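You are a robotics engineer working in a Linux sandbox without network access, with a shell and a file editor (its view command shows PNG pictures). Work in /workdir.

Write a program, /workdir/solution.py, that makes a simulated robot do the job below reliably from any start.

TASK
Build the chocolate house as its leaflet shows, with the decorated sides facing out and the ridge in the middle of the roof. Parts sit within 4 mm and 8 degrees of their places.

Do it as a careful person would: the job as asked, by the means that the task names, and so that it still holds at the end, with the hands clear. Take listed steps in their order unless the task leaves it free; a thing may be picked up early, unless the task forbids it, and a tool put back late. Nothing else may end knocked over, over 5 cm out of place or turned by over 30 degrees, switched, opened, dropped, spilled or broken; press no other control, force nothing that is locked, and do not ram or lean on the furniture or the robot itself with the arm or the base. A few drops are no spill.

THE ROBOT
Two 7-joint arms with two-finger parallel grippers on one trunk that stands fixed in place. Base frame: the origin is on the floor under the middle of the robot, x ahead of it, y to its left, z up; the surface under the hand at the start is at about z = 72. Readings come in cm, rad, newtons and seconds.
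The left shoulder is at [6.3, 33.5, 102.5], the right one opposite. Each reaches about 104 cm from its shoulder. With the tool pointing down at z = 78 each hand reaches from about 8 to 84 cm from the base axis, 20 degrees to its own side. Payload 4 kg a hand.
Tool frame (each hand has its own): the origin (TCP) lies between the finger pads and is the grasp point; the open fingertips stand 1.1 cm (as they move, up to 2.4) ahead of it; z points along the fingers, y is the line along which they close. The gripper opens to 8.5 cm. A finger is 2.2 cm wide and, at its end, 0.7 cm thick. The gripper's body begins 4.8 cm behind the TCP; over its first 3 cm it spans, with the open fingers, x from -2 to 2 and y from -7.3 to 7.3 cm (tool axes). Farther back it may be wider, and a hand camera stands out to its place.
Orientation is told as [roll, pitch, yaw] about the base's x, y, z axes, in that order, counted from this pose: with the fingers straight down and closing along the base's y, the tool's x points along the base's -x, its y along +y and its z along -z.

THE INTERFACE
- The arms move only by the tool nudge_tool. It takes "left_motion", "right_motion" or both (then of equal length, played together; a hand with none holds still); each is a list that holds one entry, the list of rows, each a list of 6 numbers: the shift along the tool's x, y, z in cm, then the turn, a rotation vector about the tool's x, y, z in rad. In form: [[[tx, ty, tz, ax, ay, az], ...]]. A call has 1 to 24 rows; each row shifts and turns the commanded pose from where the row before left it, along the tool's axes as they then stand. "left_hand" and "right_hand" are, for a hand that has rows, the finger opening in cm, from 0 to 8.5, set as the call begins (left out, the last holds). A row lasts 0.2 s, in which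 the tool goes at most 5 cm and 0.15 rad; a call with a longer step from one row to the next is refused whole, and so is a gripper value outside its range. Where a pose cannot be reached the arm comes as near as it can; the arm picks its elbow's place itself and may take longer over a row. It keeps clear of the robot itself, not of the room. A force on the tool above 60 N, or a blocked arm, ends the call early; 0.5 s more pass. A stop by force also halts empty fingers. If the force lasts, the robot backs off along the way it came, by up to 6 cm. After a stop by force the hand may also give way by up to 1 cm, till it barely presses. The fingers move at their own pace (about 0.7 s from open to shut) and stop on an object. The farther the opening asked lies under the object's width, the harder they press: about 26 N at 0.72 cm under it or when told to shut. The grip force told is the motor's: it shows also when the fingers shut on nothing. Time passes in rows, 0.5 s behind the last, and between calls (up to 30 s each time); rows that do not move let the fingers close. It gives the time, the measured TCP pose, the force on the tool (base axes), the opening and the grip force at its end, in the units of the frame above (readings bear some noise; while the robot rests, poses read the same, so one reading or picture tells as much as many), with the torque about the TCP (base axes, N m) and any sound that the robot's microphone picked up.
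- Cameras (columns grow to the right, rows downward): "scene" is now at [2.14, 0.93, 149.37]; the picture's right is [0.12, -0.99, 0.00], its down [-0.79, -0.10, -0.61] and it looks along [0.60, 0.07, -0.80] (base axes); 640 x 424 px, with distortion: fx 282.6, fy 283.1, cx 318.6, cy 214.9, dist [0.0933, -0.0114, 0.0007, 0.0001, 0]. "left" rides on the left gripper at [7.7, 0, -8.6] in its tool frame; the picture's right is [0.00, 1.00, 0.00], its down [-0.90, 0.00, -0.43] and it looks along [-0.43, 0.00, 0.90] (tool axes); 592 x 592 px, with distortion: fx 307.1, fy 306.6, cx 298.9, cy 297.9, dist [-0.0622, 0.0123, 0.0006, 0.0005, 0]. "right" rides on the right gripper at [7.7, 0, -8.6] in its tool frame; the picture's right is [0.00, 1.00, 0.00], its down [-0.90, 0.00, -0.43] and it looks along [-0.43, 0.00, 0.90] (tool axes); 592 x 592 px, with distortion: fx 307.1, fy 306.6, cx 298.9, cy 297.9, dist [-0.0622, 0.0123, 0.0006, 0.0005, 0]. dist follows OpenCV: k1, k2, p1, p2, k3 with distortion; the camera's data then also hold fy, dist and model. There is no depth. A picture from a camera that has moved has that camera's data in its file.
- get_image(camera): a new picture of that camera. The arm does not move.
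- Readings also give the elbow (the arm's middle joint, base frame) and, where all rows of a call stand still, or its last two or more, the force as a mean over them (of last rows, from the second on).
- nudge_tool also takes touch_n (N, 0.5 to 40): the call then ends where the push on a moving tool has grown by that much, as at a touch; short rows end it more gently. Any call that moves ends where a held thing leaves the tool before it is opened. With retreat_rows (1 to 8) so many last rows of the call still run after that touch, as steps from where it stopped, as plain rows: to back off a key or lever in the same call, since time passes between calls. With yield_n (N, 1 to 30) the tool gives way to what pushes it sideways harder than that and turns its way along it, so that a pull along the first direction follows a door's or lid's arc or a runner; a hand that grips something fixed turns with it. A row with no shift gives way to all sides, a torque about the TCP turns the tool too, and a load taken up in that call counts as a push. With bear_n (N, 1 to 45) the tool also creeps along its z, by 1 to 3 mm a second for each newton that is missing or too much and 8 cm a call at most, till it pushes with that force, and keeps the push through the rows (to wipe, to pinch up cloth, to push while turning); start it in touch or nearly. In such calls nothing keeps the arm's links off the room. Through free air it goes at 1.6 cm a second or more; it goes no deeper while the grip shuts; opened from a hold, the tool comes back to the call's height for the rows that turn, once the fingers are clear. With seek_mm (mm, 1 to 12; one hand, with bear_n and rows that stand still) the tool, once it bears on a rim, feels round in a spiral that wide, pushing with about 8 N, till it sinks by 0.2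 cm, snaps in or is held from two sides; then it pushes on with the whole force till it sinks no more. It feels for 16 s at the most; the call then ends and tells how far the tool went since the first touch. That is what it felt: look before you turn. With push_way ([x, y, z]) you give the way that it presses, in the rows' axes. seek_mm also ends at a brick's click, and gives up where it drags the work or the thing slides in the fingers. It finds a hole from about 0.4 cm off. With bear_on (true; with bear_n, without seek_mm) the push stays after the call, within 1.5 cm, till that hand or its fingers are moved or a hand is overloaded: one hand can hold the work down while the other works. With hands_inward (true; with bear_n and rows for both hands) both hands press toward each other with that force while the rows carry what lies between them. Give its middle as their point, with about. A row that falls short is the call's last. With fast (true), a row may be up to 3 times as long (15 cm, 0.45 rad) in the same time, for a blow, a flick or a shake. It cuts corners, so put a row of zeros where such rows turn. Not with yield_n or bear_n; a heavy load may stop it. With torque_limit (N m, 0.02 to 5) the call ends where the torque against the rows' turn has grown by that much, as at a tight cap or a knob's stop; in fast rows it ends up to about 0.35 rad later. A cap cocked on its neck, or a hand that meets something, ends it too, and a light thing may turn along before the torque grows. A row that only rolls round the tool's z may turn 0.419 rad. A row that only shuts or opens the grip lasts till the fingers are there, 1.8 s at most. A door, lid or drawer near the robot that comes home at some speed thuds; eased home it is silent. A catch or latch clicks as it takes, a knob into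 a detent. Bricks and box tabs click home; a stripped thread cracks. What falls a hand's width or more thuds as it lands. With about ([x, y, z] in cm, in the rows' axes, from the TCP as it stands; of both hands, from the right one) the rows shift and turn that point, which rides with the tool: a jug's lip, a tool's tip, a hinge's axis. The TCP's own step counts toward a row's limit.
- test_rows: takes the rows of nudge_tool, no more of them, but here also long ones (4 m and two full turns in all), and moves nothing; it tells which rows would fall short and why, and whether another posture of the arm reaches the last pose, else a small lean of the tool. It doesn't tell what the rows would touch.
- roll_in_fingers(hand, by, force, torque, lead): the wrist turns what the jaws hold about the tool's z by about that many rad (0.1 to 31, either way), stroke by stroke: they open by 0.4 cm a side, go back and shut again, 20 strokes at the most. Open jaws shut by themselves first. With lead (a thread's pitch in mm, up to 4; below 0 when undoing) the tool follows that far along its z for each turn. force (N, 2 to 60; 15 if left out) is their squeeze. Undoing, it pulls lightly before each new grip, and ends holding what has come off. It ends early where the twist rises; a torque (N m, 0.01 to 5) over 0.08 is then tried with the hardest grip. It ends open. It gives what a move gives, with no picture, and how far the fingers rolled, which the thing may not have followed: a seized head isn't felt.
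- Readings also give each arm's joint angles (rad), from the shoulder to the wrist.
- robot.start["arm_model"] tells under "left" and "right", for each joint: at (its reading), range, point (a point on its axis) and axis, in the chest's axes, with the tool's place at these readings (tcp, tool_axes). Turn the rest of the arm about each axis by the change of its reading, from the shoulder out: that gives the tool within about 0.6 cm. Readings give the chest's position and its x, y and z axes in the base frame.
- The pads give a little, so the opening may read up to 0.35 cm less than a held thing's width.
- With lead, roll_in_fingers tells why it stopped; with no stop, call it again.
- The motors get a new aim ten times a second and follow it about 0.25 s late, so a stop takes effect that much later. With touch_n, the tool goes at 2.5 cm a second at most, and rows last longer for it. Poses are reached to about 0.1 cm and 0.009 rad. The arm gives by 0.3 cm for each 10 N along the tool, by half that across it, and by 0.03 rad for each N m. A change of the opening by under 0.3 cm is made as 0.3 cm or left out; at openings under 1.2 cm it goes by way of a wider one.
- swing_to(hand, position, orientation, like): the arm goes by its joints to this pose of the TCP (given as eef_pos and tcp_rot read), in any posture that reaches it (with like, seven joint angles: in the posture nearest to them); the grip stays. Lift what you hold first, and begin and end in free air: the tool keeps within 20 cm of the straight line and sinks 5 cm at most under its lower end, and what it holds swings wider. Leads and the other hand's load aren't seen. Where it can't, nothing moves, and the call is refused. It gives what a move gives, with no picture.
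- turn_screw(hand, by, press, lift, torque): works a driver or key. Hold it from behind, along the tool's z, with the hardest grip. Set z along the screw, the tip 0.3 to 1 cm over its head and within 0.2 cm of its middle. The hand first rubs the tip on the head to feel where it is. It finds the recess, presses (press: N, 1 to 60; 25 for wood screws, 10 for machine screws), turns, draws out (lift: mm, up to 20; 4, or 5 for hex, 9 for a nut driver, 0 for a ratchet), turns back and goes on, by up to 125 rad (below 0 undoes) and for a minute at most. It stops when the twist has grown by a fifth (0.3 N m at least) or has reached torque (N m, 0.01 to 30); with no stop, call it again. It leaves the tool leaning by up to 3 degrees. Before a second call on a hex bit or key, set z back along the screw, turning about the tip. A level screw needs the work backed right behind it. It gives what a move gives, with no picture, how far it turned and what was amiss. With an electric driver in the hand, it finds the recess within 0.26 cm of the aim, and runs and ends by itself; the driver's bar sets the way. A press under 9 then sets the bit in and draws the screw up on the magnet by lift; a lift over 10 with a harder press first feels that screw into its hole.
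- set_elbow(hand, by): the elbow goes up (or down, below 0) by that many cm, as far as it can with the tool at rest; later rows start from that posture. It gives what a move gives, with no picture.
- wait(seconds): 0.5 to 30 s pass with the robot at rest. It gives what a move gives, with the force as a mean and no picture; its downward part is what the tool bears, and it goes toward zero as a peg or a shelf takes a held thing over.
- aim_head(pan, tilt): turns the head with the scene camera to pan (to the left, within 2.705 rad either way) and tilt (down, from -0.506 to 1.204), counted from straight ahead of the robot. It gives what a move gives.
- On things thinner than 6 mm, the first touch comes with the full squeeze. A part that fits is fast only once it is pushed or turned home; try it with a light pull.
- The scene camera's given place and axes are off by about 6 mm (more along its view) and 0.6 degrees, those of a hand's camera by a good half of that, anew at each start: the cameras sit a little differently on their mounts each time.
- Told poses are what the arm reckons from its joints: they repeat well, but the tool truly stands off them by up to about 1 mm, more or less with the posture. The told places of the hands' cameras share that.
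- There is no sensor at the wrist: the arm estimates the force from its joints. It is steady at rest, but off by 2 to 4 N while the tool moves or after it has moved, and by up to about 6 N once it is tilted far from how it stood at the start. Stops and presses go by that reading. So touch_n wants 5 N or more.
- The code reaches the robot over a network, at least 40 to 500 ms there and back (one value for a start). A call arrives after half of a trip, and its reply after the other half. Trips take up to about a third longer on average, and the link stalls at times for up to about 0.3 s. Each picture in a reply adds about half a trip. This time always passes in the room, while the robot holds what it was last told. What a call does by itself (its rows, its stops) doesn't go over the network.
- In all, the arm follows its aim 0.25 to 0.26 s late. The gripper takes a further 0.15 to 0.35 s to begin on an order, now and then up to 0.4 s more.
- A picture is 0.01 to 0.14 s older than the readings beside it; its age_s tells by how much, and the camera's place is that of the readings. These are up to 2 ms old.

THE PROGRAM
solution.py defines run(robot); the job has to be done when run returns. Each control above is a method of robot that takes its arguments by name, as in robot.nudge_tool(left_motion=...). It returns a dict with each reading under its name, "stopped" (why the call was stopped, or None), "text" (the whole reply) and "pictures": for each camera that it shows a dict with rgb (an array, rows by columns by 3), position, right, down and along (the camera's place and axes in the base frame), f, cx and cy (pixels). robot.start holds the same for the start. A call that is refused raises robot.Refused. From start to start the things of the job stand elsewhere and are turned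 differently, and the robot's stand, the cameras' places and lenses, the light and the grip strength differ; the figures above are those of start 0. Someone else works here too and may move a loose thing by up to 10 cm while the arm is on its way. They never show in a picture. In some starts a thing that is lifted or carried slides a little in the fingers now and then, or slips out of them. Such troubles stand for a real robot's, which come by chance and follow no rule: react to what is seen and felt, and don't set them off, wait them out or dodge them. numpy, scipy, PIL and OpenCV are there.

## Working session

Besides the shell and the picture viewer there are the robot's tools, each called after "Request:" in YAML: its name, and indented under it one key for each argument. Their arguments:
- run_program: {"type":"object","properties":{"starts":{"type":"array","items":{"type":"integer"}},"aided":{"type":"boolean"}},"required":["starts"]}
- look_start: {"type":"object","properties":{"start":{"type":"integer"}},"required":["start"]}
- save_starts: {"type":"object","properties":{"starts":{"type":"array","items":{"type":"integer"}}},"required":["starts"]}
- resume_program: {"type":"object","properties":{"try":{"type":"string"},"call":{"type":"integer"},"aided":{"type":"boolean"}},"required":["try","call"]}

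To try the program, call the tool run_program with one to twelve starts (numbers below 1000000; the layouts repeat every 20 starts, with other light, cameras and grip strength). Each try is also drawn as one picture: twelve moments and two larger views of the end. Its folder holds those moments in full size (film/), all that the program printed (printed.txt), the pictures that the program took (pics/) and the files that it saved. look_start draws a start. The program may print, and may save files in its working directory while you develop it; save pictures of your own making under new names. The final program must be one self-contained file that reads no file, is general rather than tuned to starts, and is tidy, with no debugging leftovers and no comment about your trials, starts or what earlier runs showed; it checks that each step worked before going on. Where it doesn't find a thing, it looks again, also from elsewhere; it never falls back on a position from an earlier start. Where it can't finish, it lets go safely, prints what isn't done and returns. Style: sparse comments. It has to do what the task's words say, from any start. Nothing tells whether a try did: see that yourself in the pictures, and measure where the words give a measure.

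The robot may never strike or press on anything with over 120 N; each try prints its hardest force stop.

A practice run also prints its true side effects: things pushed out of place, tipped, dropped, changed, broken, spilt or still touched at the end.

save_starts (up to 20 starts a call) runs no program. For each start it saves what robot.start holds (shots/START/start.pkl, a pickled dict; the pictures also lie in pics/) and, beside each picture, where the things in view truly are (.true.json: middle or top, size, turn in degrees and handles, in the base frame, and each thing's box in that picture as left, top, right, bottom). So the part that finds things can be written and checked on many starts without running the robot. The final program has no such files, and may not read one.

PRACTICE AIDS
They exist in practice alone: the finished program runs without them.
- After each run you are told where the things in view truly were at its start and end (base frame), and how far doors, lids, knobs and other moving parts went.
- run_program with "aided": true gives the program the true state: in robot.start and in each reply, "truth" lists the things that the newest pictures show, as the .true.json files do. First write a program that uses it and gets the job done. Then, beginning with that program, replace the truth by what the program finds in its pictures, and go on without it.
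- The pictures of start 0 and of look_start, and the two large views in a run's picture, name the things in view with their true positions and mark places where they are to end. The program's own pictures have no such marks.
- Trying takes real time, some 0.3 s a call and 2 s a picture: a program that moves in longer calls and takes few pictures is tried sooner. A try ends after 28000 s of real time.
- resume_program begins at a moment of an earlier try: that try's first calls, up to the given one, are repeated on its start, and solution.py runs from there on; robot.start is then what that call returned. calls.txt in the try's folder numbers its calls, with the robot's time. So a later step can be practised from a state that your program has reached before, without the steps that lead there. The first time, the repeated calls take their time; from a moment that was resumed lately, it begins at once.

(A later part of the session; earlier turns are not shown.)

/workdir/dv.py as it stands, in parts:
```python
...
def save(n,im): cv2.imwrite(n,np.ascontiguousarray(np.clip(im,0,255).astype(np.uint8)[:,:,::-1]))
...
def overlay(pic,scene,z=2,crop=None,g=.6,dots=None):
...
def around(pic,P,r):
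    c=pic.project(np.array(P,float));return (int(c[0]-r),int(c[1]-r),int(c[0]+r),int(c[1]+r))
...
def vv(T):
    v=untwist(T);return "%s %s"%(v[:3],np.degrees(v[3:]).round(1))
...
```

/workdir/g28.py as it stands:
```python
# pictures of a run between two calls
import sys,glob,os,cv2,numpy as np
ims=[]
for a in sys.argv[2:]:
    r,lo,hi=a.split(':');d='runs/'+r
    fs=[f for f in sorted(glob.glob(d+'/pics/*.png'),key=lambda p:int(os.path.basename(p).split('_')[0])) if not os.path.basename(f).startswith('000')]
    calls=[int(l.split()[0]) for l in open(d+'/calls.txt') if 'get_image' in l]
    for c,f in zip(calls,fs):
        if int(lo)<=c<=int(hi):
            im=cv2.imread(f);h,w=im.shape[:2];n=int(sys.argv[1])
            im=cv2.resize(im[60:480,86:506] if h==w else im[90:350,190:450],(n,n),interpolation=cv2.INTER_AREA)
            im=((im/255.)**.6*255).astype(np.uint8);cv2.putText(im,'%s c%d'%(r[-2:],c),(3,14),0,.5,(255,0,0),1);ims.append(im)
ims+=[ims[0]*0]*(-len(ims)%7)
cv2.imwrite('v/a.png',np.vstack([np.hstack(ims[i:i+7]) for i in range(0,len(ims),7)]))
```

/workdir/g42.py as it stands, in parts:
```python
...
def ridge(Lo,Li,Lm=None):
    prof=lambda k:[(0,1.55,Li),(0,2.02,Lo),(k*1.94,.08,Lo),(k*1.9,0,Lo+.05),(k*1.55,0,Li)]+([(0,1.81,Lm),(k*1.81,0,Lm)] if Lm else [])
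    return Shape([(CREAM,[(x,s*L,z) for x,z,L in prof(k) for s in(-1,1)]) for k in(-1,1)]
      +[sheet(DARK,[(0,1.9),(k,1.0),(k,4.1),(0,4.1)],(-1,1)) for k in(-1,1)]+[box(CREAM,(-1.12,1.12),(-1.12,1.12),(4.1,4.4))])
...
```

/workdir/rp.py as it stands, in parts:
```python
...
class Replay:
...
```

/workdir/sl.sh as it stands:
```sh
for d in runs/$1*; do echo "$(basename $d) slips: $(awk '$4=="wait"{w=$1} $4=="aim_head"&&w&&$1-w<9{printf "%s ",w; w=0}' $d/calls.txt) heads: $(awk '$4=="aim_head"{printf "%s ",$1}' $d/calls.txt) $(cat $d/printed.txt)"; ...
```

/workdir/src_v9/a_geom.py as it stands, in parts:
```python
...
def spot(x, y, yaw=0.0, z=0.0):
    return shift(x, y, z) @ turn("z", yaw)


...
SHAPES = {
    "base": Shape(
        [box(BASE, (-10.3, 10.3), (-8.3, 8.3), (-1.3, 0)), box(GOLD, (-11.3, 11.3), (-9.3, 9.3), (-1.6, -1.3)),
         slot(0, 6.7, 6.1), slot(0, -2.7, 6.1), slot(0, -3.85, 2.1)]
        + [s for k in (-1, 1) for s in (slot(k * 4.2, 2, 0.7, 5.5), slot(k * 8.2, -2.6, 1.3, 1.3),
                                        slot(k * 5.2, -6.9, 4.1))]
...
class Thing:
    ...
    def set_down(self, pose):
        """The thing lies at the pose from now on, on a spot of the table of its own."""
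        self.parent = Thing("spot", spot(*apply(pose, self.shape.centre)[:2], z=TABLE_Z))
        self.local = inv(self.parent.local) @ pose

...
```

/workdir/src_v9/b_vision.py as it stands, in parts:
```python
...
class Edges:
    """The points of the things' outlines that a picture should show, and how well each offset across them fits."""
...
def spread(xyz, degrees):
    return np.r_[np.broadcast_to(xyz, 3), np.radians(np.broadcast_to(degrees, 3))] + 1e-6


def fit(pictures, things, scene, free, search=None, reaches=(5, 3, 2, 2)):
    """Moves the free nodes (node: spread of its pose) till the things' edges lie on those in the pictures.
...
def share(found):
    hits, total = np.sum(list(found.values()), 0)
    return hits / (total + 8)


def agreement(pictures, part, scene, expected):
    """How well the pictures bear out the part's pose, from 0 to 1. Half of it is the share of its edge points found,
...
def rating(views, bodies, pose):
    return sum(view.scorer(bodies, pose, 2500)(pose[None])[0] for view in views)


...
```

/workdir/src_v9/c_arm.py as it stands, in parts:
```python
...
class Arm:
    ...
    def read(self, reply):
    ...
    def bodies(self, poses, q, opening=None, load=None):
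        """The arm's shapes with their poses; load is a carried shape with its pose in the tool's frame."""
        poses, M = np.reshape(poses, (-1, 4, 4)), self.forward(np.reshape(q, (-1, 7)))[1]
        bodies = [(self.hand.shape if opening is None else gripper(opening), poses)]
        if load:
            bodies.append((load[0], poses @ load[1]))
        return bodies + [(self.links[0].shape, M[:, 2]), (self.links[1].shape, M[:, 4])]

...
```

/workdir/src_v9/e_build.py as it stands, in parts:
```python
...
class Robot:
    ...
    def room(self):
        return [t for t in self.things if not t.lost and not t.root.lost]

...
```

View /workdir/v/a.png

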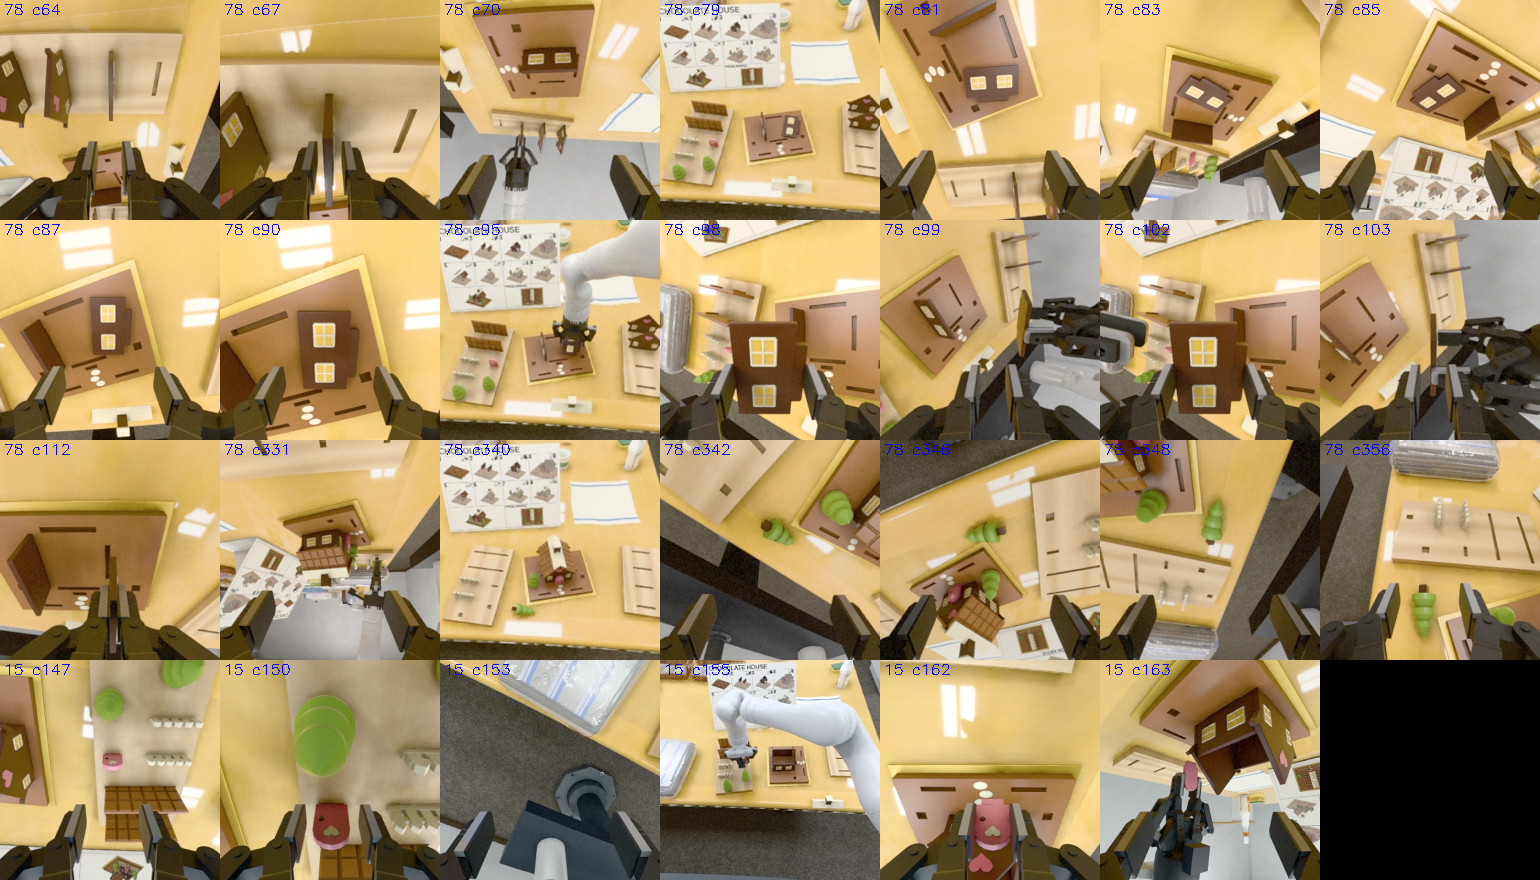

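Request:
run_program:
  starts: [1200,1221,1242,1263,1284,1305,1326,1347,1368,1389]

```text
start 1200: the program ran to its end; ended at 806 s after 372 calls; force stops 0; side effects: none; picture: runs/036_start1200/film.png
truly, at the start (base frame, cm): chocolate house base middle [65.6, 6.3, 72.8], turned -97.0 degrees; chocolate gable middle [73.9, -19.4, 78.0], turned -97.0 degrees; chocolate gable middle [66.9, -18.6, 78.0], turned -97.0 degrees; chocolate wall middle [60.0, -17.8, 75.6], turned -97.0 degrees; chocolate wall middle [53.0, -17.0, 75.6], turned -97.0 degrees; chocolate door middle [61.0, 29.2, 75.3], turned -67.0 degrees; chocolate tree middle [54.6, 26.0, 76.4], turned -67.0 degrees; chocolate tree middle [48.2, 31.6, 76.4], turned -67.0 degrees; chocolate fence middle [57.9, 36.5, 74.7], turned -67.0 degrees; chocolate fence middle [53.1, 34.5, 74.7], turned -67.0 degrees; chocolate roof slab middle [70.7, 38.5, 76.2], turned -67.0 degrees; chocolate roof slab middle [64.8, 36.0, 76.2], turned -67.0 degrees; chocolate ridge middle [47.8, 6.3, 74.2], turned 14.0 degrees; wall holder middle [63.4, -18.2, 72.8], turned -97.0 degrees; roof holder middle [60.4, 34.1, 72.8], turned -67.0 degrees; wide stock bag middle [57.0, 66.0, 76.0], turned 86.0 degrees
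truly, at the end (base frame, cm): chocolate house base middle [65.6, 6.3, 72.8], turned -98.0 degrees; chocolate gable middle [62.9, 6.6, 78.0], turned -98.0 degrees; chocolate gable middle [72.3, 5.3, 78.0], turned 82.0 degrees; chocolate wall middle [67.0, 1.9, 75.6], turned -7.0 degrees; chocolate door middle [61.8, 6.8, 75.3], turned -98.0 degrees; chocolate tree middle [64.1, 14.8, 76.4], turned 82.0 degrees; chocolate tree middle [61.9, -1.6, 76.4], turned 173.0 degrees; chocolate fence middle [59.5, 12.3, 74.7], turned -97.0 degrees; chocolate fence middle [58.1, 2.0, 74.7], turned -98.0 degrees; chocolate roof slab middle [68.0, 8.5, 80.7], turned 172.0 degrees; chocolate roof slab middle [67.3, 3.4, 80.7], turned -8.0 degrees; chocolate ridge middle [67.6, 6.0, 84.8], turned 82.0 degrees; wide stock bag middle [57.0, 66.0, 76.0], turned 86.0 degrees; roof holder middle [60.3, 34.1, 72.8], turned -67.0 degrees

start 1221: the program ran to its end; ended at 725 s after 364 calls; force stops 0; side effects: none; picture: runs/036_start1221/film.png
truly, at the start (base frame, cm): chocolate house base middle [49.7, 3.3, 72.8], turned -96.0 degrees; chocolate gable middle [59.3, -20.2, 78.0], turned -90.0 degrees; chocolate gable middle [52.3, -20.2, 78.0], turned -90.0 degrees; chocolate wall middle [45.3, -20.1, 75.6], turned -90.0 degrees; chocolate wall middle [38.3, -20.1, 75.6], turned -90.0 degrees; chocolate door middle [42.1, 24.8, 75.3], turned -104.0 degrees; chocolate tree middle [35.1, 26.2, 76.4], turned -104.0 degrees; chocolate tree middle [33.5, 34.6, 76.4], turned -104.0 degrees; chocolate fence middle [44.1, 32.5, 74.7], turned -104.0 degrees; chocolate fence middle [39.1, 33.8, 74.7], turned -104.0 degrees; chocolate roof slab middle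 [55.6, 26.3, 76.2], turned -104.0 degrees; chocolate roof slab middle [49.3, 27.9, 76.2], turned -104.0 degrees; chocolate ridge middle [32.5, 4.2, 74.2], turned 4.0 degrees; wall holder middle [48.8, -20.2, 72.8], turned -90.0 degrees; roof holder middle [44.7, 29.1, 72.8], turned -104.0 degrees; chocolate house leaflet middle [77.9, 23.7, 85.3], turned -99.0 degrees
truly, at the end (base frame, cm): chocolate house base middle [49.7, 3.3, 72.8], turned -96.0 degrees; chocolate gable middle [56.3, 2.6, 78.0], turned 85.0 degrees; chocolate gable middle [47.0, 3.5, 78.0], turned -96.0 degrees; chocolate wall middle [51.3, -1.1, 75.6], turned -6.0 degrees; chocolate door middle [45.8, 3.6, 75.3], turned -96.0 degrees; chocolate tree middle [46.2, -4.6, 76.4], turned 175.0 degrees; chocolate tree middle [47.8, 11.7, 76.4], turned -6.0 degrees; chocolate fence middle [42.3, -1.2, 74.7], turned 84.0 degrees; chocolate fence middle [43.3, 9.1, 74.7], turned 85.0 degrees; chocolate roof slab middle [51.9, 5.7, 80.7], turned 174.0 degrees; chocolate roof slab middle [51.5, 0.5, 80.7], turned -6.0 degrees; chocolate ridge middle [51.7, 3.1, 84.8], turned 84.0 degrees; wide stock bag middle [42.0, 61.0, 76.0], turned 86.0 degrees; roof holder middle [44.6, 29.1, 72.8], turned -105.0 degrees; green tea sachet middle [40.5, 76.9, 72.3], turned 111.0 degrees; wall holder middle [48.8, -20.2, 72.8], turned -90.0 degrees

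start 1242: the program ran to its end; ended at 811 s after 386 calls; force stops 0; side effects: none; picture: runs/036_start1242/film.png
truly, at the start (base frame, cm): chocolate house base middle [49.0, 3.7, 72.8], turned 108.0 degrees; chocolate gable middle [58.7, -22.2, 78.0], turned -92.0 degrees; chocolate gable middle [51.7, -22.0, 78.0], turned -92.0 degrees; chocolate wall middle [44.7, -21.8, 75.6], turned -92.0 degrees; chocolate wall middle [37.7, -21.6, 75.6], turned -92.0 degrees; chocolate door middle [43.6, 24.1, 75.3], turned -92.0 degrees; chocolate tree middle [36.5, 24.0, 76.4], turned -92.0 degrees; chocolate tree middle [33.0, 31.8, 76.4], turned -92.0 degrees; chocolate fence middle [43.9, 32.1, 74.7], turned -92.0 degrees; chocolate fence middle [38.7, 32.3, 74.7], turned -92.0 degrees; chocolate roof slab middle [56.4, 28.6, 76.2], turned -92.0 degrees; chocolate roof slab middle [49.9, 28.8, 76.2], turned -92.0 degrees; chocolate ridge middle [30.8, -14.6, 74.2], turned 176.0 degrees; roof holder middle [45.2, 28.9, 72.8], turned -92.0 degrees; chocolate house leaflet middle [74.3, 30.3, 85.3], turned -92.0 degrees; wall holder middle [48.2, -21.9, 72.8], turned -92.0 degrees
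truly, at the end (base frame, cm): chocolate house base middle [49.0, 3.6, 72.8], turned 109.0 degrees; chocolate gable middle [51.6, 4.5, 78.0], turned 109.0 degrees; chocolate gable middle [42.7, 1.5, 78.0], turned -72.0 degrees; chocolate wall middle [48.4, -1.0, 75.6], turned 19.0 degrees; chocolate tree middle [54.1, -3.3, 76.4], turned -162.0 degrees; chocolate tree middle [48.9, 12.2, 76.4], turned 19.0 degrees; chocolate fence middle [53.9, 10.8, 74.7], turned 109.0 degrees; chocolate fence middle [57.2, 0.9, 74.7], turned -72.0 degrees; chocolate roof slab middle [46.4, 5.4, 80.7], turned -162.0 degrees; chocolate roof slab middle [47.9, 0.5, 80.7], turned 18.0 degrees; chocolate ridge middle [47.3, 3.0, 84.8], turned 108.0 degrees; wide stock bag middle [42.0, 61.0, 76.0], turned 86.0 degrees; roof holder middle [45.2, 28.9, 72.8], turned -92.0 degrees; wall holder middle [48.2, -21.9, 72.8], turned -92.0 degrees; green tea sachet middle [40.5, 76.9, 72.3], turned 111.0 degrees

start 1263: the program ran to its end; ended at 1011 s after 439 calls; force stops 0; side effects: none; picture: runs/036_start1263/film.png
truly, at the start (base frame, cm): chocolate house base middle [48.9, -4.9, 72.8], turned -90.0 degrees; chocolate gable middle [62.0, -36.4, 78.0], turned -102.0 degrees; chocolate gable middle [55.1, -35.0, 78.0], turned -102.0 degrees; chocolate wall middle [48.3, -33.5, 75.6], turned -102.0 degrees; chocolate wall middle [41.4, -32.1, 75.6], turned -102.0 degrees; chocolate door middle [41.8, 12.9, 75.3], turned -99.0 degrees; chocolate tree middle [34.7, 13.6, 76.4], turned -99.0 degrees; chocolate tree middle [32.2, 21.8, 76.4], turned -99.0 degrees; chocolate fence middle [43.0, 20.8, 74.7], turned -99.0 degrees; chocolate fence middle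 [37.8, 21.6, 74.7], turned -99.0 degrees; chocolate roof slab middle [55.0, 15.8, 76.2], turned -99.0 degrees; chocolate roof slab middle [48.6, 16.8, 76.2], turned -99.0 degrees; chocolate ridge middle [32.8, -7.6, 74.2], turned -151.0 degrees; roof holder middle [43.9, 17.5, 72.8], turned -99.0 degrees; chocolate house leaflet middle [72.2, 19.1, 85.3], turned -87.0 degrees; wall holder middle [51.7, -34.2, 72.8], turned -102.0 degrees
truly, at the end (base frame, cm): chocolate house base middle [48.9, -4.9, 72.8], turned -90.0 degrees; chocolate gable middle [46.2, -4.9, 78.0], turned -90.0 degrees; chocolate gable middle [55.5, -4.9, 78.0], turned 90.0 degrees; chocolate wall middle [50.9, -9.1, 75.6], turned 0.0 degrees; chocolate wall middle [50.9, -0.7, 75.6], turned -180.0 degrees; chocolate door middle [45.0, -4.9, 75.3], turned -90.0 degrees; chocolate tree middle [46.3, -13.1, 76.4], turned -180.0 degrees; chocolate tree middle [46.2, 3.3, 76.4], turned 0.0 degrees; chocolate fence middle [42.0, -10.2, 74.7], turned 90.0 degrees; chocolate fence middle [41.9, 0.3, 74.7], turned 90.0 degrees; chocolate roof slab middle [50.9, -2.3, 80.7], turned -180.0 degrees; chocolate roof slab middle [50.9, -7.5, 80.7], turned 0.0 degrees; chocolate ridge middle [50.9, -4.9, 84.8], turned -90.0 degrees; wide stock bag middle [42.0, 51.0, 76.0], turned 86.0 degrees; wall holder middle [51.7, -34.2, 72.8], turned -102.0 degrees; green tea sachet middle [40.5, 66.9, 72.3], turned 111.0 degrees

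start 1284: the program ran to its end; ended at 772 s after 371 calls; force stops 0; side effects: none; picture: runs/036_start1284/film.png
truly, at the start (base frame, cm): chocolate house base middle [61.6, 3.1, 72.8], turned 4.0 degrees; chocolate gable middle [77.3, -16.7, 78.0], turned -90.0 degrees; chocolate gable middle [70.3, -16.7, 78.0], turned -90.0 degrees; chocolate wall middle [63.3, -16.6, 75.6], turned -90.0 degrees; chocolate wall middle [56.3, -16.6, 75.6], turned -90.0 degrees; chocolate door middle [51.8, 19.7, 75.3], turned -92.0 degrees; chocolate tree middle [44.7, 19.5, 76.4], turned -92.0 degrees; chocolate tree middle [41.3, 27.3, 76.4], turned -92.0 degrees; chocolate fence middle [52.1, 27.7, 74.7], turned -92.0 degrees; chocolate fence middle [46.9, 27.9, 74.7], turned -92.0 degrees; chocolate roof slab middle [64.6, 24.2, 76.2], turned -92.0 degrees; chocolate roof slab middle [58.1, 24.4, 76.2], turned -92.0 degrees; chocolate ridge middle [42.5, 8.5, 74.2], turned -36.0 degrees; roof holder middle [53.4, 24.5, 72.8], turned -92.0 degrees; wide stock bag middle [52.0, 61.0, 76.0], turned 86.0 degrees; wall holder middle [66.8, -16.7, 72.8], turned -90.0 degrees
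truly, at the end (base frame, cm): chocolate house base middle [61.6, 3.1, 72.8], turned 4.0 degrees; chocolate gable middle [61.2, 9.8, 78.0], turned -176.0 degrees; chocolate gable middle [61.8, 0.3, 78.0], turned 4.0 degrees; chocolate wall middle [65.7, 5.3, 75.6], turned 94.0 degrees; chocolate wall middle [57.3, 4.7, 75.6], turned -86.0 degrees; chocolate tree middle [70.0, 1.1, 76.4], turned -86.0 degrees; chocolate tree middle [53.6, -0.1, 76.4], turned 94.0 degrees; chocolate fence middle [67.3, -3.5, 74.7], turned 4.0 degrees; chocolate fence middle [56.9, -4.2, 74.7], turned -176.0 degrees; chocolate roof slab middle [58.9, 4.9, 80.7], turned -86.0 degrees; chocolate roof slab middle [64.1, 5.2, 80.7], turned 94.0 degrees; chocolate ridge middle [61.5, 5.1, 84.9], turned -176.0 degrees; wide stock bag middle [52.0, 61.0, 76.0], turned 86.0 degrees; roof holder middle [53.4, 24.5, 72.8], turned -92.0 degrees

start 1305: the program ran to its end; ended at 1044 s after 454 calls; force stops 0; side effects: none; picture: runs/036_start1305/film.png
truly, at the start (base frame, cm): chocolate house base middle [58.9, 0.9, 72.8], turned -87.0 degrees; chocolate gable middle [66.2, -20.6, 78.0], turned -83.0 degrees; chocolate gable middle [59.2, -21.4, 78.0], turned -83.0 degrees; chocolate wall middle [52.3, -22.3, 75.6], turned -83.0 degrees; chocolate wall middle [45.3, -23.1, 75.6], turned -83.0 degrees; chocolate door middle [56.3, 23.1, 75.3], turned -70.0 degrees; chocolate tree middle [49.8, 20.3, 76.4], turned -70.0 degrees; chocolate tree middle [43.7, 26.3, 76.4], turned -70.0 degrees; chocolate fence middle [53.6, 30.7, 74.7], turned -70.0 degrees; chocolate fence middle [48.7, 28.9, 74.7], turned -70.0 degrees; chocolate roof slab middle [66.6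, 32.0, 76.2], turned -70.0 degrees; chocolate roof slab middle [60.5, 29.8, 76.2], turned -70.0 degrees; chocolate ridge middle [43.7, 5.5, 74.2], turned 15.0 degrees; wall holder middle [55.8, -21.8, 72.8], turned -83.0 degrees; roof holder middle [56.0, 28.1, 72.8], turned -70.0 degrees; wide stock bag middle [52.0, 61.0, 76.0], turned 86.0 degrees
truly, at the end (base frame, cm): chocolate house base middle [58.9, 0.9, 72.8], turned -87.0 degrees; chocolate gable middle [65.6, 1.3, 78.0], turned 93.0 degrees; chocolate gable middle [56.2, 0.7, 78.0], turned -87.0 degrees; chocolate wall middle [60.6, 5.2, 75.6], turned -176.0 degrees; chocolate door middle [55.1, 0.6, 75.3], turned -87.0 degrees; chocolate tree middle [56.8, -7.5, 76.4], turned -85.0 degrees; chocolate tree middle [55.9, 8.9, 76.4], turned 3.0 degrees; chocolate fence middle [51.7, 5.6, 74.7], turned -87.0 degrees; chocolate fence middle [52.3, -4.7, 74.7], turned 94.0 degrees; chocolate roof slab middle [61.0, -1.6, 80.7], turned 3.0 degrees; chocolate roof slab middle [60.8, 3.6, 80.7], turned -177.0 degrees; chocolate ridge middle [60.9, 1.0, 84.8], turned -87.0 degrees; wide stock bag middle [52.0, 61.0, 76.0], turned 86.0 degrees; roof holder middle [56.0, 28.0, 72.8], turned -70.0 degrees

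start 1326: the program ran to its end; ended at 874 s after 408 calls; force stops 0; side effects: none; picture: runs/036_start1326/film.png
truly, at the start (base frame, cm): chocolate house base middle [57.4, 2.6, 72.8], turned -100.0 degrees; chocolate gable middle [65.9, -22.3, 78.0], turned -90.0 degrees; chocolate gable middle [58.9, -22.3, 78.0], turned -90.0 degrees; chocolate wall middle [51.9, -22.2, 75.6], turned -90.0 degrees; chocolate wall middle [44.9, -22.2, 75.6], turned -90.0 degrees; chocolate door middle [48.0, 21.3, 75.3], turned -89.0 degrees; chocolate tree middle [40.9, 20.8, 76.4], turned -89.0 degrees; chocolate tree middle [37.1, 28.4, 76.4], turned -89.0 degrees; chocolate fence middle [47.8, 29.3, 74.7], turned -89.0 degrees; chocolate fence middle [42.6, 29.2, 74.7], turned -89.0 degrees; chocolate roof slab middle [60.5, 26.4, 76.2], turned -89.0 degrees; chocolate roof slab middle [54.0, 26.3, 76.2], turned -89.0 degrees; chocolate ridge middle [39.8, -1.2, 74.2], turned 176.0 degrees; wall holder middle [55.4, -22.2, 72.8], turned -90.0 degrees; roof holder middle [49.3, 26.2, 72.8], turned -89.0 degrees; chocolate house leaflet middle [81.0, 26.9, 85.3], turned -93.0 degrees
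truly, at the end (base frame, cm): chocolate house base middle [57.3, 2.6, 72.8], turned -100.0 degrees; chocolate gable middle [63.9, 1.4, 78.0], turned 80.0 degrees; chocolate gable middle [54.6, 3.1, 78.0], turned -100.0 degrees; chocolate wall middle [58.5, -1.9, 75.6], turned -10.0 degrees; chocolate door middle [53.5, 3.3, 75.3], turned -100.0 degrees; chocolate tree middle [53.3, -5.0, 76.4], turned -101.0 degrees; chocolate tree middle [56.2, 11.1, 76.4], turned -10.0 degrees; chocolate fence middle [49.6, -1.2, 74.7], turned 80.0 degrees; chocolate fence middle [51.4, 8.9, 74.7], turned 80.0 degrees; chocolate roof slab middle [58.8, -0.3, 80.7], turned -10.0 degrees; chocolate roof slab middle [59.8, 4.8, 80.7], turned 170.0 degrees; chocolate ridge middle [59.3, 2.2, 84.8], turned 80.0 degrees; wide stock bag middle [47.0, 61.0, 76.0], turned 86.0 degrees; roof holder middle [49.3, 26.2, 72.8], turned -89.0 degrees; green tea sachet middle [45.5, 76.9, 72.3], turned 111.0 degrees; wall holder middle [55.4, -22.2, 72.8], turned -90.0 degrees

start 1347: the program ran to its end; ended at 1211 s after 394 calls; force stops 0; side effects: none; picture: runs/036_start1347/film.png
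truly, at the start (base frame, cm): chocolate house base middle [50.7, -5.7, 72.8], turned -93.0 degrees; chocolate gable middle [60.2, -37.5, 78.0], turned -109.0 degrees; chocolate gable middle [53.5, -35.3, 78.0], turned -109.0 degrees; chocolate wall middle [46.9, -33.1, 75.6], turned -109.0 degrees; chocolate wall middle [40.3, -30.8, 75.6], turned -109.0 degrees; chocolate door middle [46.1, 13.2, 75.3], turned -84.0 degrees; chocolate tree middle [39.1, 12.1, 76.4], turned -84.0 degrees; chocolate tree middle [34.6, 19.3, 76.4], turned -84.0 degrees; chocolate fence middle [45.3, 21.1, 74.7], turned -84.0 degrees; chocolate fence middle [40.1, 20.6, 74.7], turned -84.0 degrees; chocolate roof slab middle [58.2, 19.2, 76.2], turned -84.0 degrees; chocolate roof slab middle [51.8, 18.5, 76.2], turned -84.0 degrees; chocolate ridge middle [33.4, -14.0, 74.2], turned -16.0 degrees; roof holder middle [47.0, 18.1, 72.8], turned -84.0 degrees; chocolate house leaflet middle [78.5, 16.8, 85.3], turned -96.0 degrees; wall holder middle [50.2, -34.2, 72.8], turned -109.0 degrees
truly, at the end (base frame, cm): chocolate house base middle [50.7, -5.6, 72.8], turned -94.0 degrees; chocolate gable middle [48.0, -5.5, 78.0], turned -94.0 degrees; chocolate gable middle [57.4, -6.0, 78.0], turned 86.0 degrees; chocolate wall middle [52.4, -10.0, 75.6], turned -4.0 degrees; chocolate door middle [46.8, -5.4, 75.3], turned -94.0 degrees; chocolate tree middle [39.1, 12.1, 76.4], turned -84.0 degrees; chocolate tree middle [34.7, 19.3, 76.4], turned -84.0 degrees; chocolate fence middle [45.3, 21.1, 74.7], turned -84.0 degrees; chocolate fence middle [40.2, 20.6, 74.7], turned -84.0 degrees; chocolate roof slab middle [52.5, -8.3, 80.7], turned -3.0 degrees; chocolate roof slab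 middle [52.9, -3.2, 80.7], turned 177.0 degrees; chocolate ridge middle [33.4, -14.0, 74.2], turned -16.0 degrees; wide stock bag middle [42.0, 51.0, 76.0], turned 86.0 degrees; wall holder middle [50.3, -34.2, 72.8], turned -109.0 degrees; green tea sachet middle [40.5, 66.9, 72.3], turned 111.0 degrees; tub lid middle [37.0, 75.5, 77.4], turned 127.0 degrees
Not finished: the ridge is not to be found. Not in place: ridge, tree, tree, fence, fence.

start 1368: the program ran to its end; ended at 859 s after 385 calls; force stops 0; side effects: none; picture: runs/036_start1368/film.png
truly, at the start (base frame, cm): chocolate house base middle [58.3, -4.3, 72.8], turned -90.0 degrees; chocolate gable middle [68.3, -30.6, 78.0], turned -99.0 degrees; chocolate gable middle [61.4, -29.5, 78.0], turned -99.0 degrees; chocolate wall middle [54.5, -28.5, 75.6], turned -99.0 degrees; chocolate wall middle [47.6, -27.5, 75.6], turned -99.0 degrees; chocolate door middle [52.7, 20.4, 75.3], turned -84.0 degrees; chocolate tree middle [45.7, 19.3, 76.4], turned -84.0 degrees; chocolate tree middle [41.2, 26.6, 76.4], turned -84.0 degrees; chocolate fence middle [51.9, 28.4, 74.7], turned -84.0 degrees; chocolate fence middle [46.7, 27.9, 74.7], turned -84.0 degrees; chocolate roof slab middle [64.8, 26.5, 76.2], turned -84.0 degrees; chocolate roof slab middle [58.3, 25.9, 76.2], turned -84.0 degrees; chocolate ridge middle [40.9, 8.3, 74.2], turned -168.0 degrees; roof holder middle [53.6, 25.4, 72.8], turned -84.0 degrees; wall holder middle [57.9, -29.0, 72.8], turned -99.0 degrees; chocolate house leaflet middle [84.9, 25.4, 85.3], turned -93.0 degrees
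truly, at the end (base frame, cm): chocolate house base middle [58.2, -4.3, 72.8], turned -90.0 degrees; chocolate gable middle [55.5, -4.3, 78.0], turned -90.0 degrees; chocolate wall middle [60.2, -8.5, 75.6], turned 1.0 degrees; chocolate door middle [54.4, -4.3, 75.3], turned -90.0 degrees; chocolate tree middle [55.7, -12.6, 76.4], turned 90.0 degrees; chocolate tree middle [55.5, 3.9, 76.4], turned 0.0 degrees; chocolate fence middle [51.2, 0.9, 74.7], turned -90.0 degrees; chocolate fence middle [51.3, -9.5, 74.7], turned 90.0 degrees; chocolate roof slab middle [60.3, -6.9, 80.7], turned 0.0 degrees; chocolate roof slab middle [60.2, -1.7, 80.7], turned 180.0 degrees; chocolate ridge middle [60.2, -4.3, 84.8], turned -90.0 degrees; wide stock bag middle [52.0, 56.0, 76.0], turned 86.0 degrees; roof holder middle [53.6, 25.3, 72.8], turned -84.0 degrees; green tea sachet middle [50.5, 71.9, 72.3], turned 111.0 degrees; wall holder middle [57.9, -29.0, 72.8], turned -98.0 degrees; tub lid middle [47.0, 80.5, 77.4], turned 127.0 degrees

start 1389: the program ran to its end; ended at 1432 s after 785 calls; force stops 0; side effects: none; picture: runs/036_start1389/film.png
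truly, at the start (base frame, cm): chocolate house base middle [46.1, 6.9, 72.8], turned 86.0 degrees; chocolate gable middle [52.3, -14.2, 78.0], turned -62.0 degrees; chocolate gable middle [46.1, -17.5, 78.0], turned -62.0 degrees; chocolate wall middle [39.9, -20.8, 75.6], turned -62.0 degrees; chocolate wall middle [33.7, -24.1, 75.6], turned -62.0 degrees; chocolate door middle [40.6, 27.6, 75.3], turned -85.0 degrees; chocolate tree middle [33.6, 26.5, 76.4], turned -85.0 degrees; chocolate tree middle [29.2, 33.9, 76.4], turned -85.0 degrees; chocolate fence middle [39.9, 35.6, 74.7], turned -85.0 degrees; chocolate fence middle [34.7, 35.1, 74.7], turned -85.0 degrees; chocolate roof slab middle [52.8, 33.6, 76.2], turned -85.0 degrees; chocolate roof slab middle [46.3, 32.9, 76.2], turned -85.0 degrees; chocolate ridge middle [27.8, 6.4, 74.2], turned -31.0 degrees; chocolate house leaflet middle [71.8, 30.0, 85.3], turned -83.0 degrees; roof holder middle [41.6, 32.5, 72.8], turned -85.0 degrees; wall holder middle [43.0, -19.2, 72.8], turned -62.0 degrees
truly, at the end (base frame, cm): chocolate house base middle [46.1, 6.9, 72.8], turned 86.0 degrees; chocolate gable middle [39.5, 7.3, 78.0], turned -94.0 degrees; chocolate gable middle [48.8, 6.7, 78.0], turned 86.0 degrees; chocolate wall middle [43.8, 2.9, 75.6], turned -4.0 degrees; chocolate door middle [49.9, 6.6, 75.3], turned 86.0 degrees; chocolate tree middle [49.2, 14.9, 76.4], turned -4.0 degrees; chocolate tree middle [48.2, -1.4, 76.4], turned 176.0 degrees; chocolate fence middle [52.7, 1.2, 74.7], turned -94.0 degrees; chocolate fence middle [53.3, 11.6, 74.7], turned -94.0 degrees; chocolate roof slab middle [44.0, 4.4, 80.7], turned -4.0 degrees; chocolate roof slab middle [44.3, 9.6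, 80.7], turned 176.0 degrees; chocolate ridge middle [44.3, 7.0, 84.8], turned 86.0 degrees; wide stock bag middle [37.0, 66.0, 76.0], turned 86.0 degrees; roof holder middle [41.6, 32.5, 72.8], turned -85.0 degrees; wall holder middle [43.0, -19.2, 72.8], turned -62.0 degrees
```

```bash
cd /workdir && bash sl.sh 036; python3 g28.py 220 036_start1347:222:400
```

```text
036_start1200 slips:  heads: 6 8 10 12 14 32  
036_start1221 slips:  heads: 7 9 11 13 15 33  
036_start1242 slips:  heads: 7 9 11 13 15 34  
036_start1263 slips:  heads: 7 9 11 13 15 36  
036_start1284 slips:  heads: 7 9 11 13 15 34  
036_start1305 slips: 292  heads: 7 9 11 13 15 34 295 311  
036_start1326 slips: 47  heads: 6 8 10 12 14 32 53 69  
036_start1347 slips:  heads: 7 9 11 13 15 35 270 285 302 304 318 333 350 367 381  Not finished: the ridge is not to be found. Not in place: ridge, tree, tree, fence, fence.
036_start1368 slips:  heads: 7 9 11 13 15 34  
036_start1389 slips:  heads: 6 8 10 12 14 32 436 678  
```

View /workdir/v/a.png

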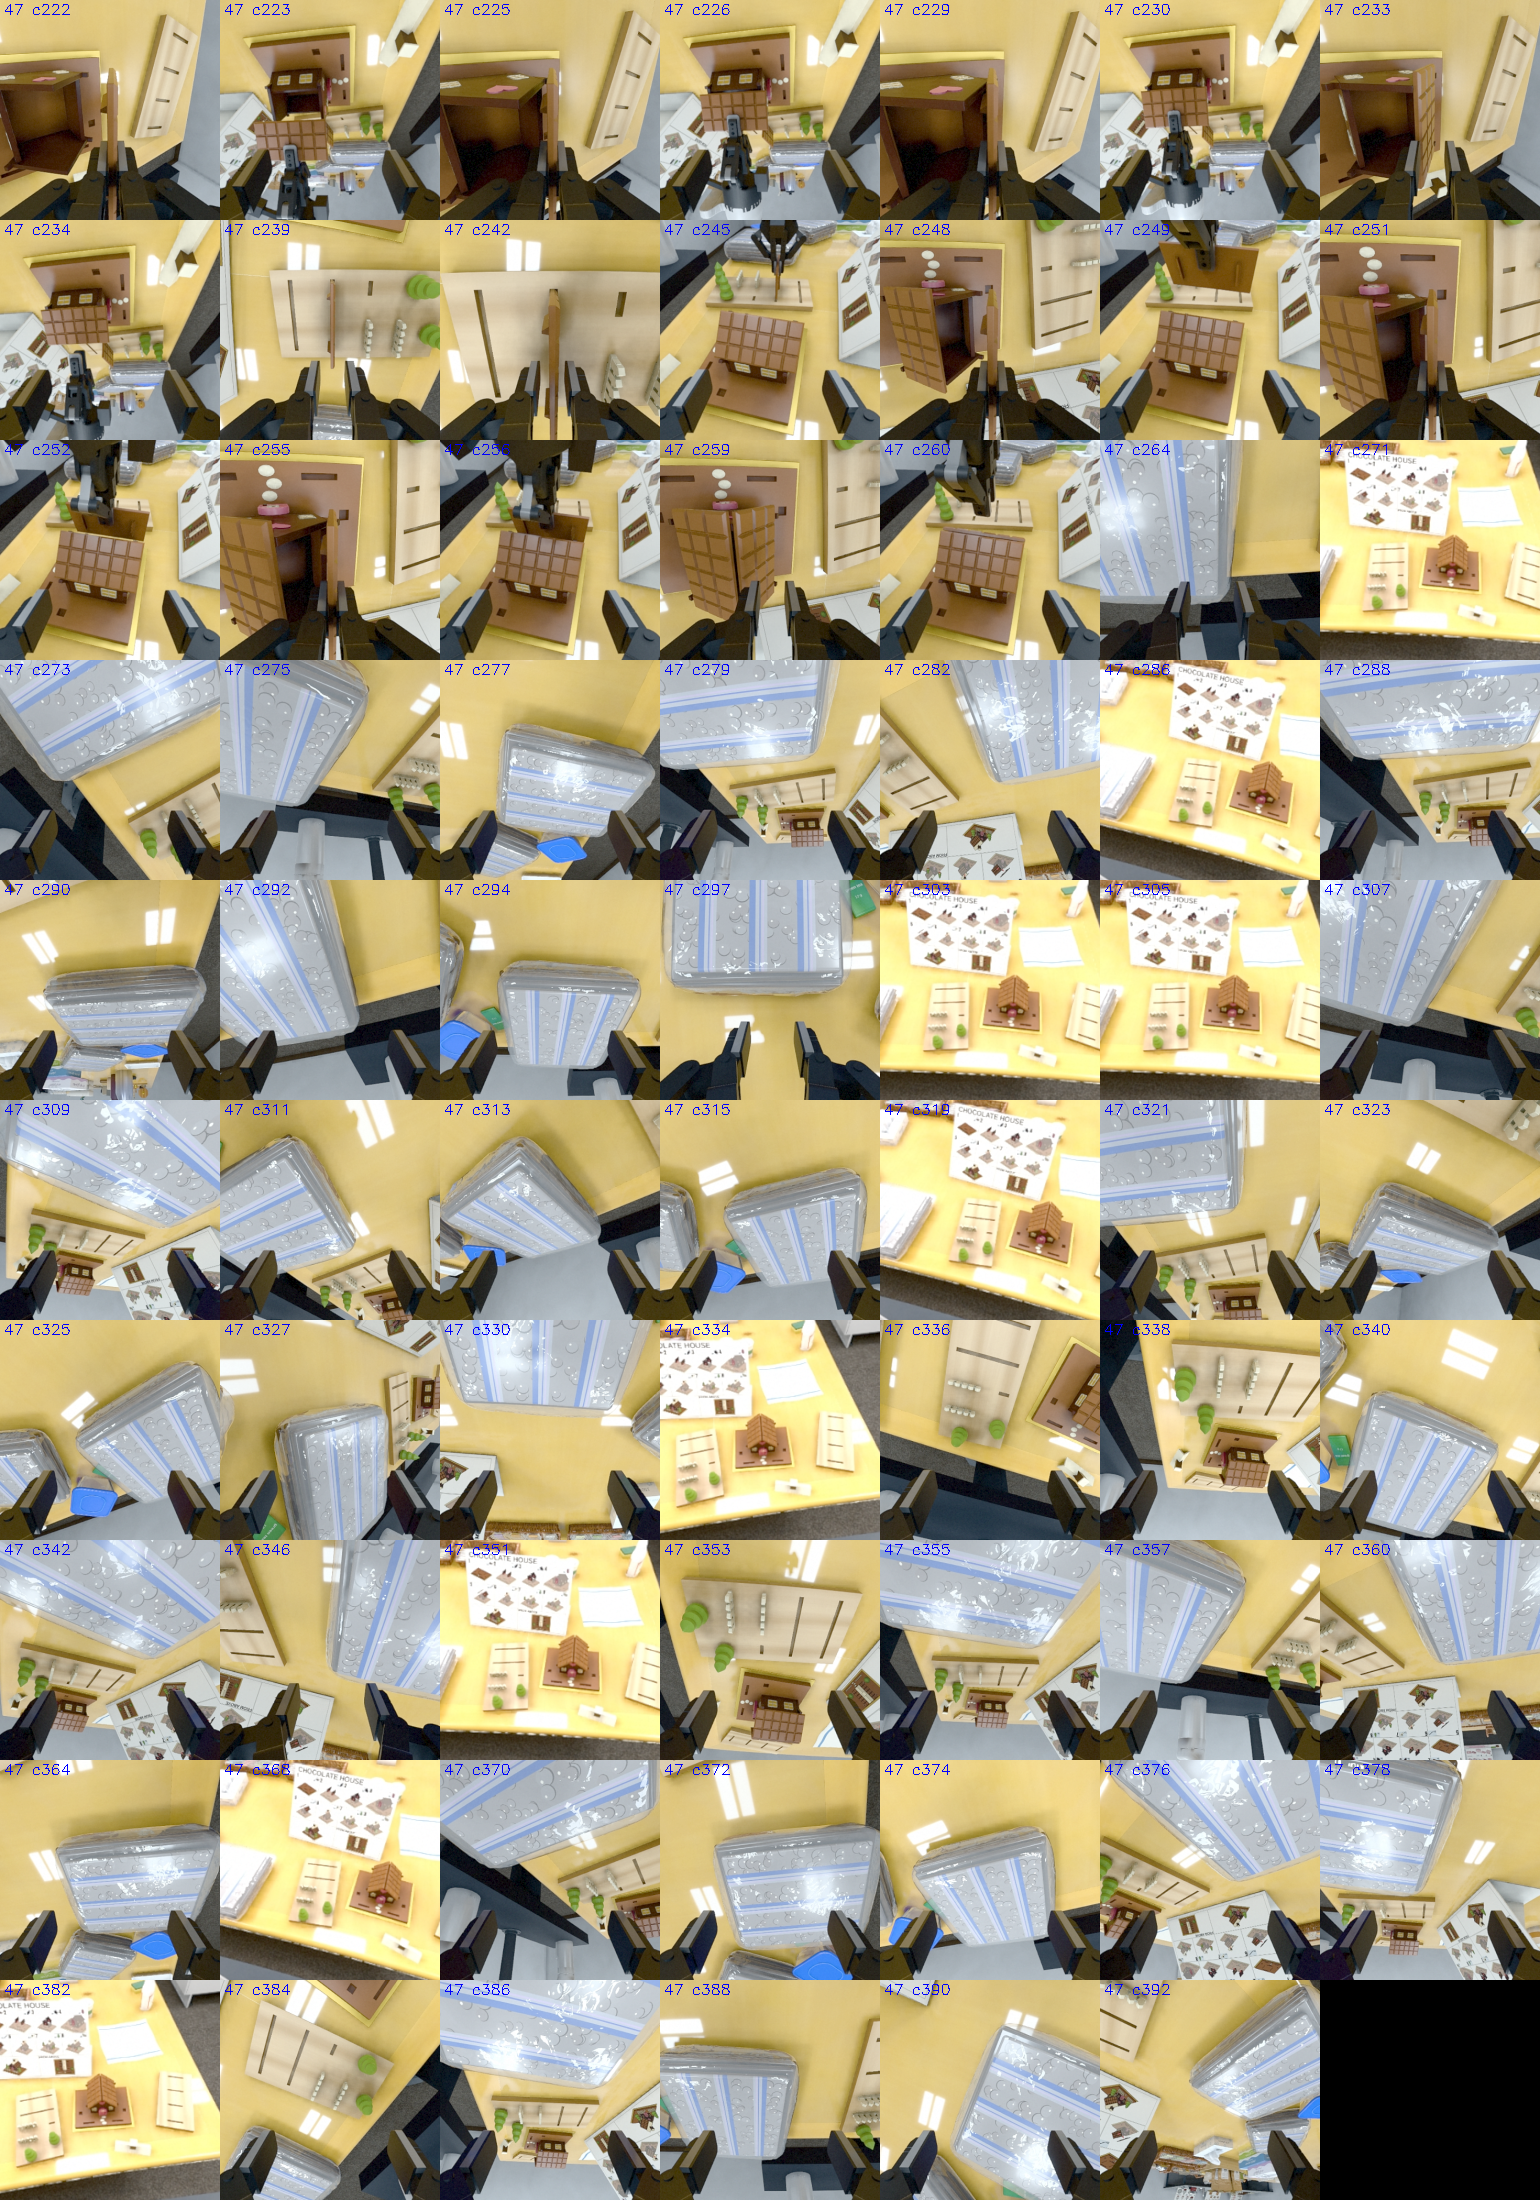

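```bash
cd /workdir && cat > g48.py <<'E'
exec(open('dv.py').read());exec(open('rp.py').read().split('\n',2)[2])
_s=scan;L=[]
def scan(views,bodies,groups,sway):
    f=_s(views,bodies,groups,sway)
    if bodies[0][0] is SHAPES['ridge']:L.append((views,f));print([(round(float(s),1),T[:2,3].round(0).tolist()) for s,T in f])
    return f
r=Replay('036_start1347');b=r.b;ridge=b.things[-1];print(vv(ridge.pose))
views,f=L[0];p=views[0].picture
T=spot(33.4,-14,-16,72);was=ridge.pose;ims=[]
for S in (T,was):
    ridge.set_down(S);free={ridge.root:spread((.5,.5,0),(0,0,2))};e=share(fit([p],[ridge],b.room(),free,list(free)))
    print(e,rating(views,[(ridge.shape,np.eye(4))],ridge.pose),agreement([p],ridge,b.room(),0))
    ims.append(overlay(p,b.room(),8,around(p,ridge.middle,40),1,dots=Edges(p,[ridge],b.room())))
save('v/a.png',np.vstack([np.hstack(ims),overlay(p,[],2,None,1)]))
E
OMP_NUM_THREADS=1 timeout 560 python3 g48.py
```

```text
[(30.2, [33.0, 43.0]), (30.1, [35.0, 43.0]), (30.1, [36.0, 43.0]), (30.0, [34.0, 43.0]), (30.0, [36.0, 43.0]), (29.2, [37.0, 42.0]), (23.1, [48.0, 42.0]), (23.1, [47.0, 42.0]), (17.6, [31.0, 46.0]), (17.2, [31.0, 46.0])]
[38.06 41.79 72.  ] [ 0.   0.  85.6]
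0.9311594202898551 -4.2885961998525985 0.7770091694471087
0.6509803921568628 23.903903440037475 0.45713097704301
```

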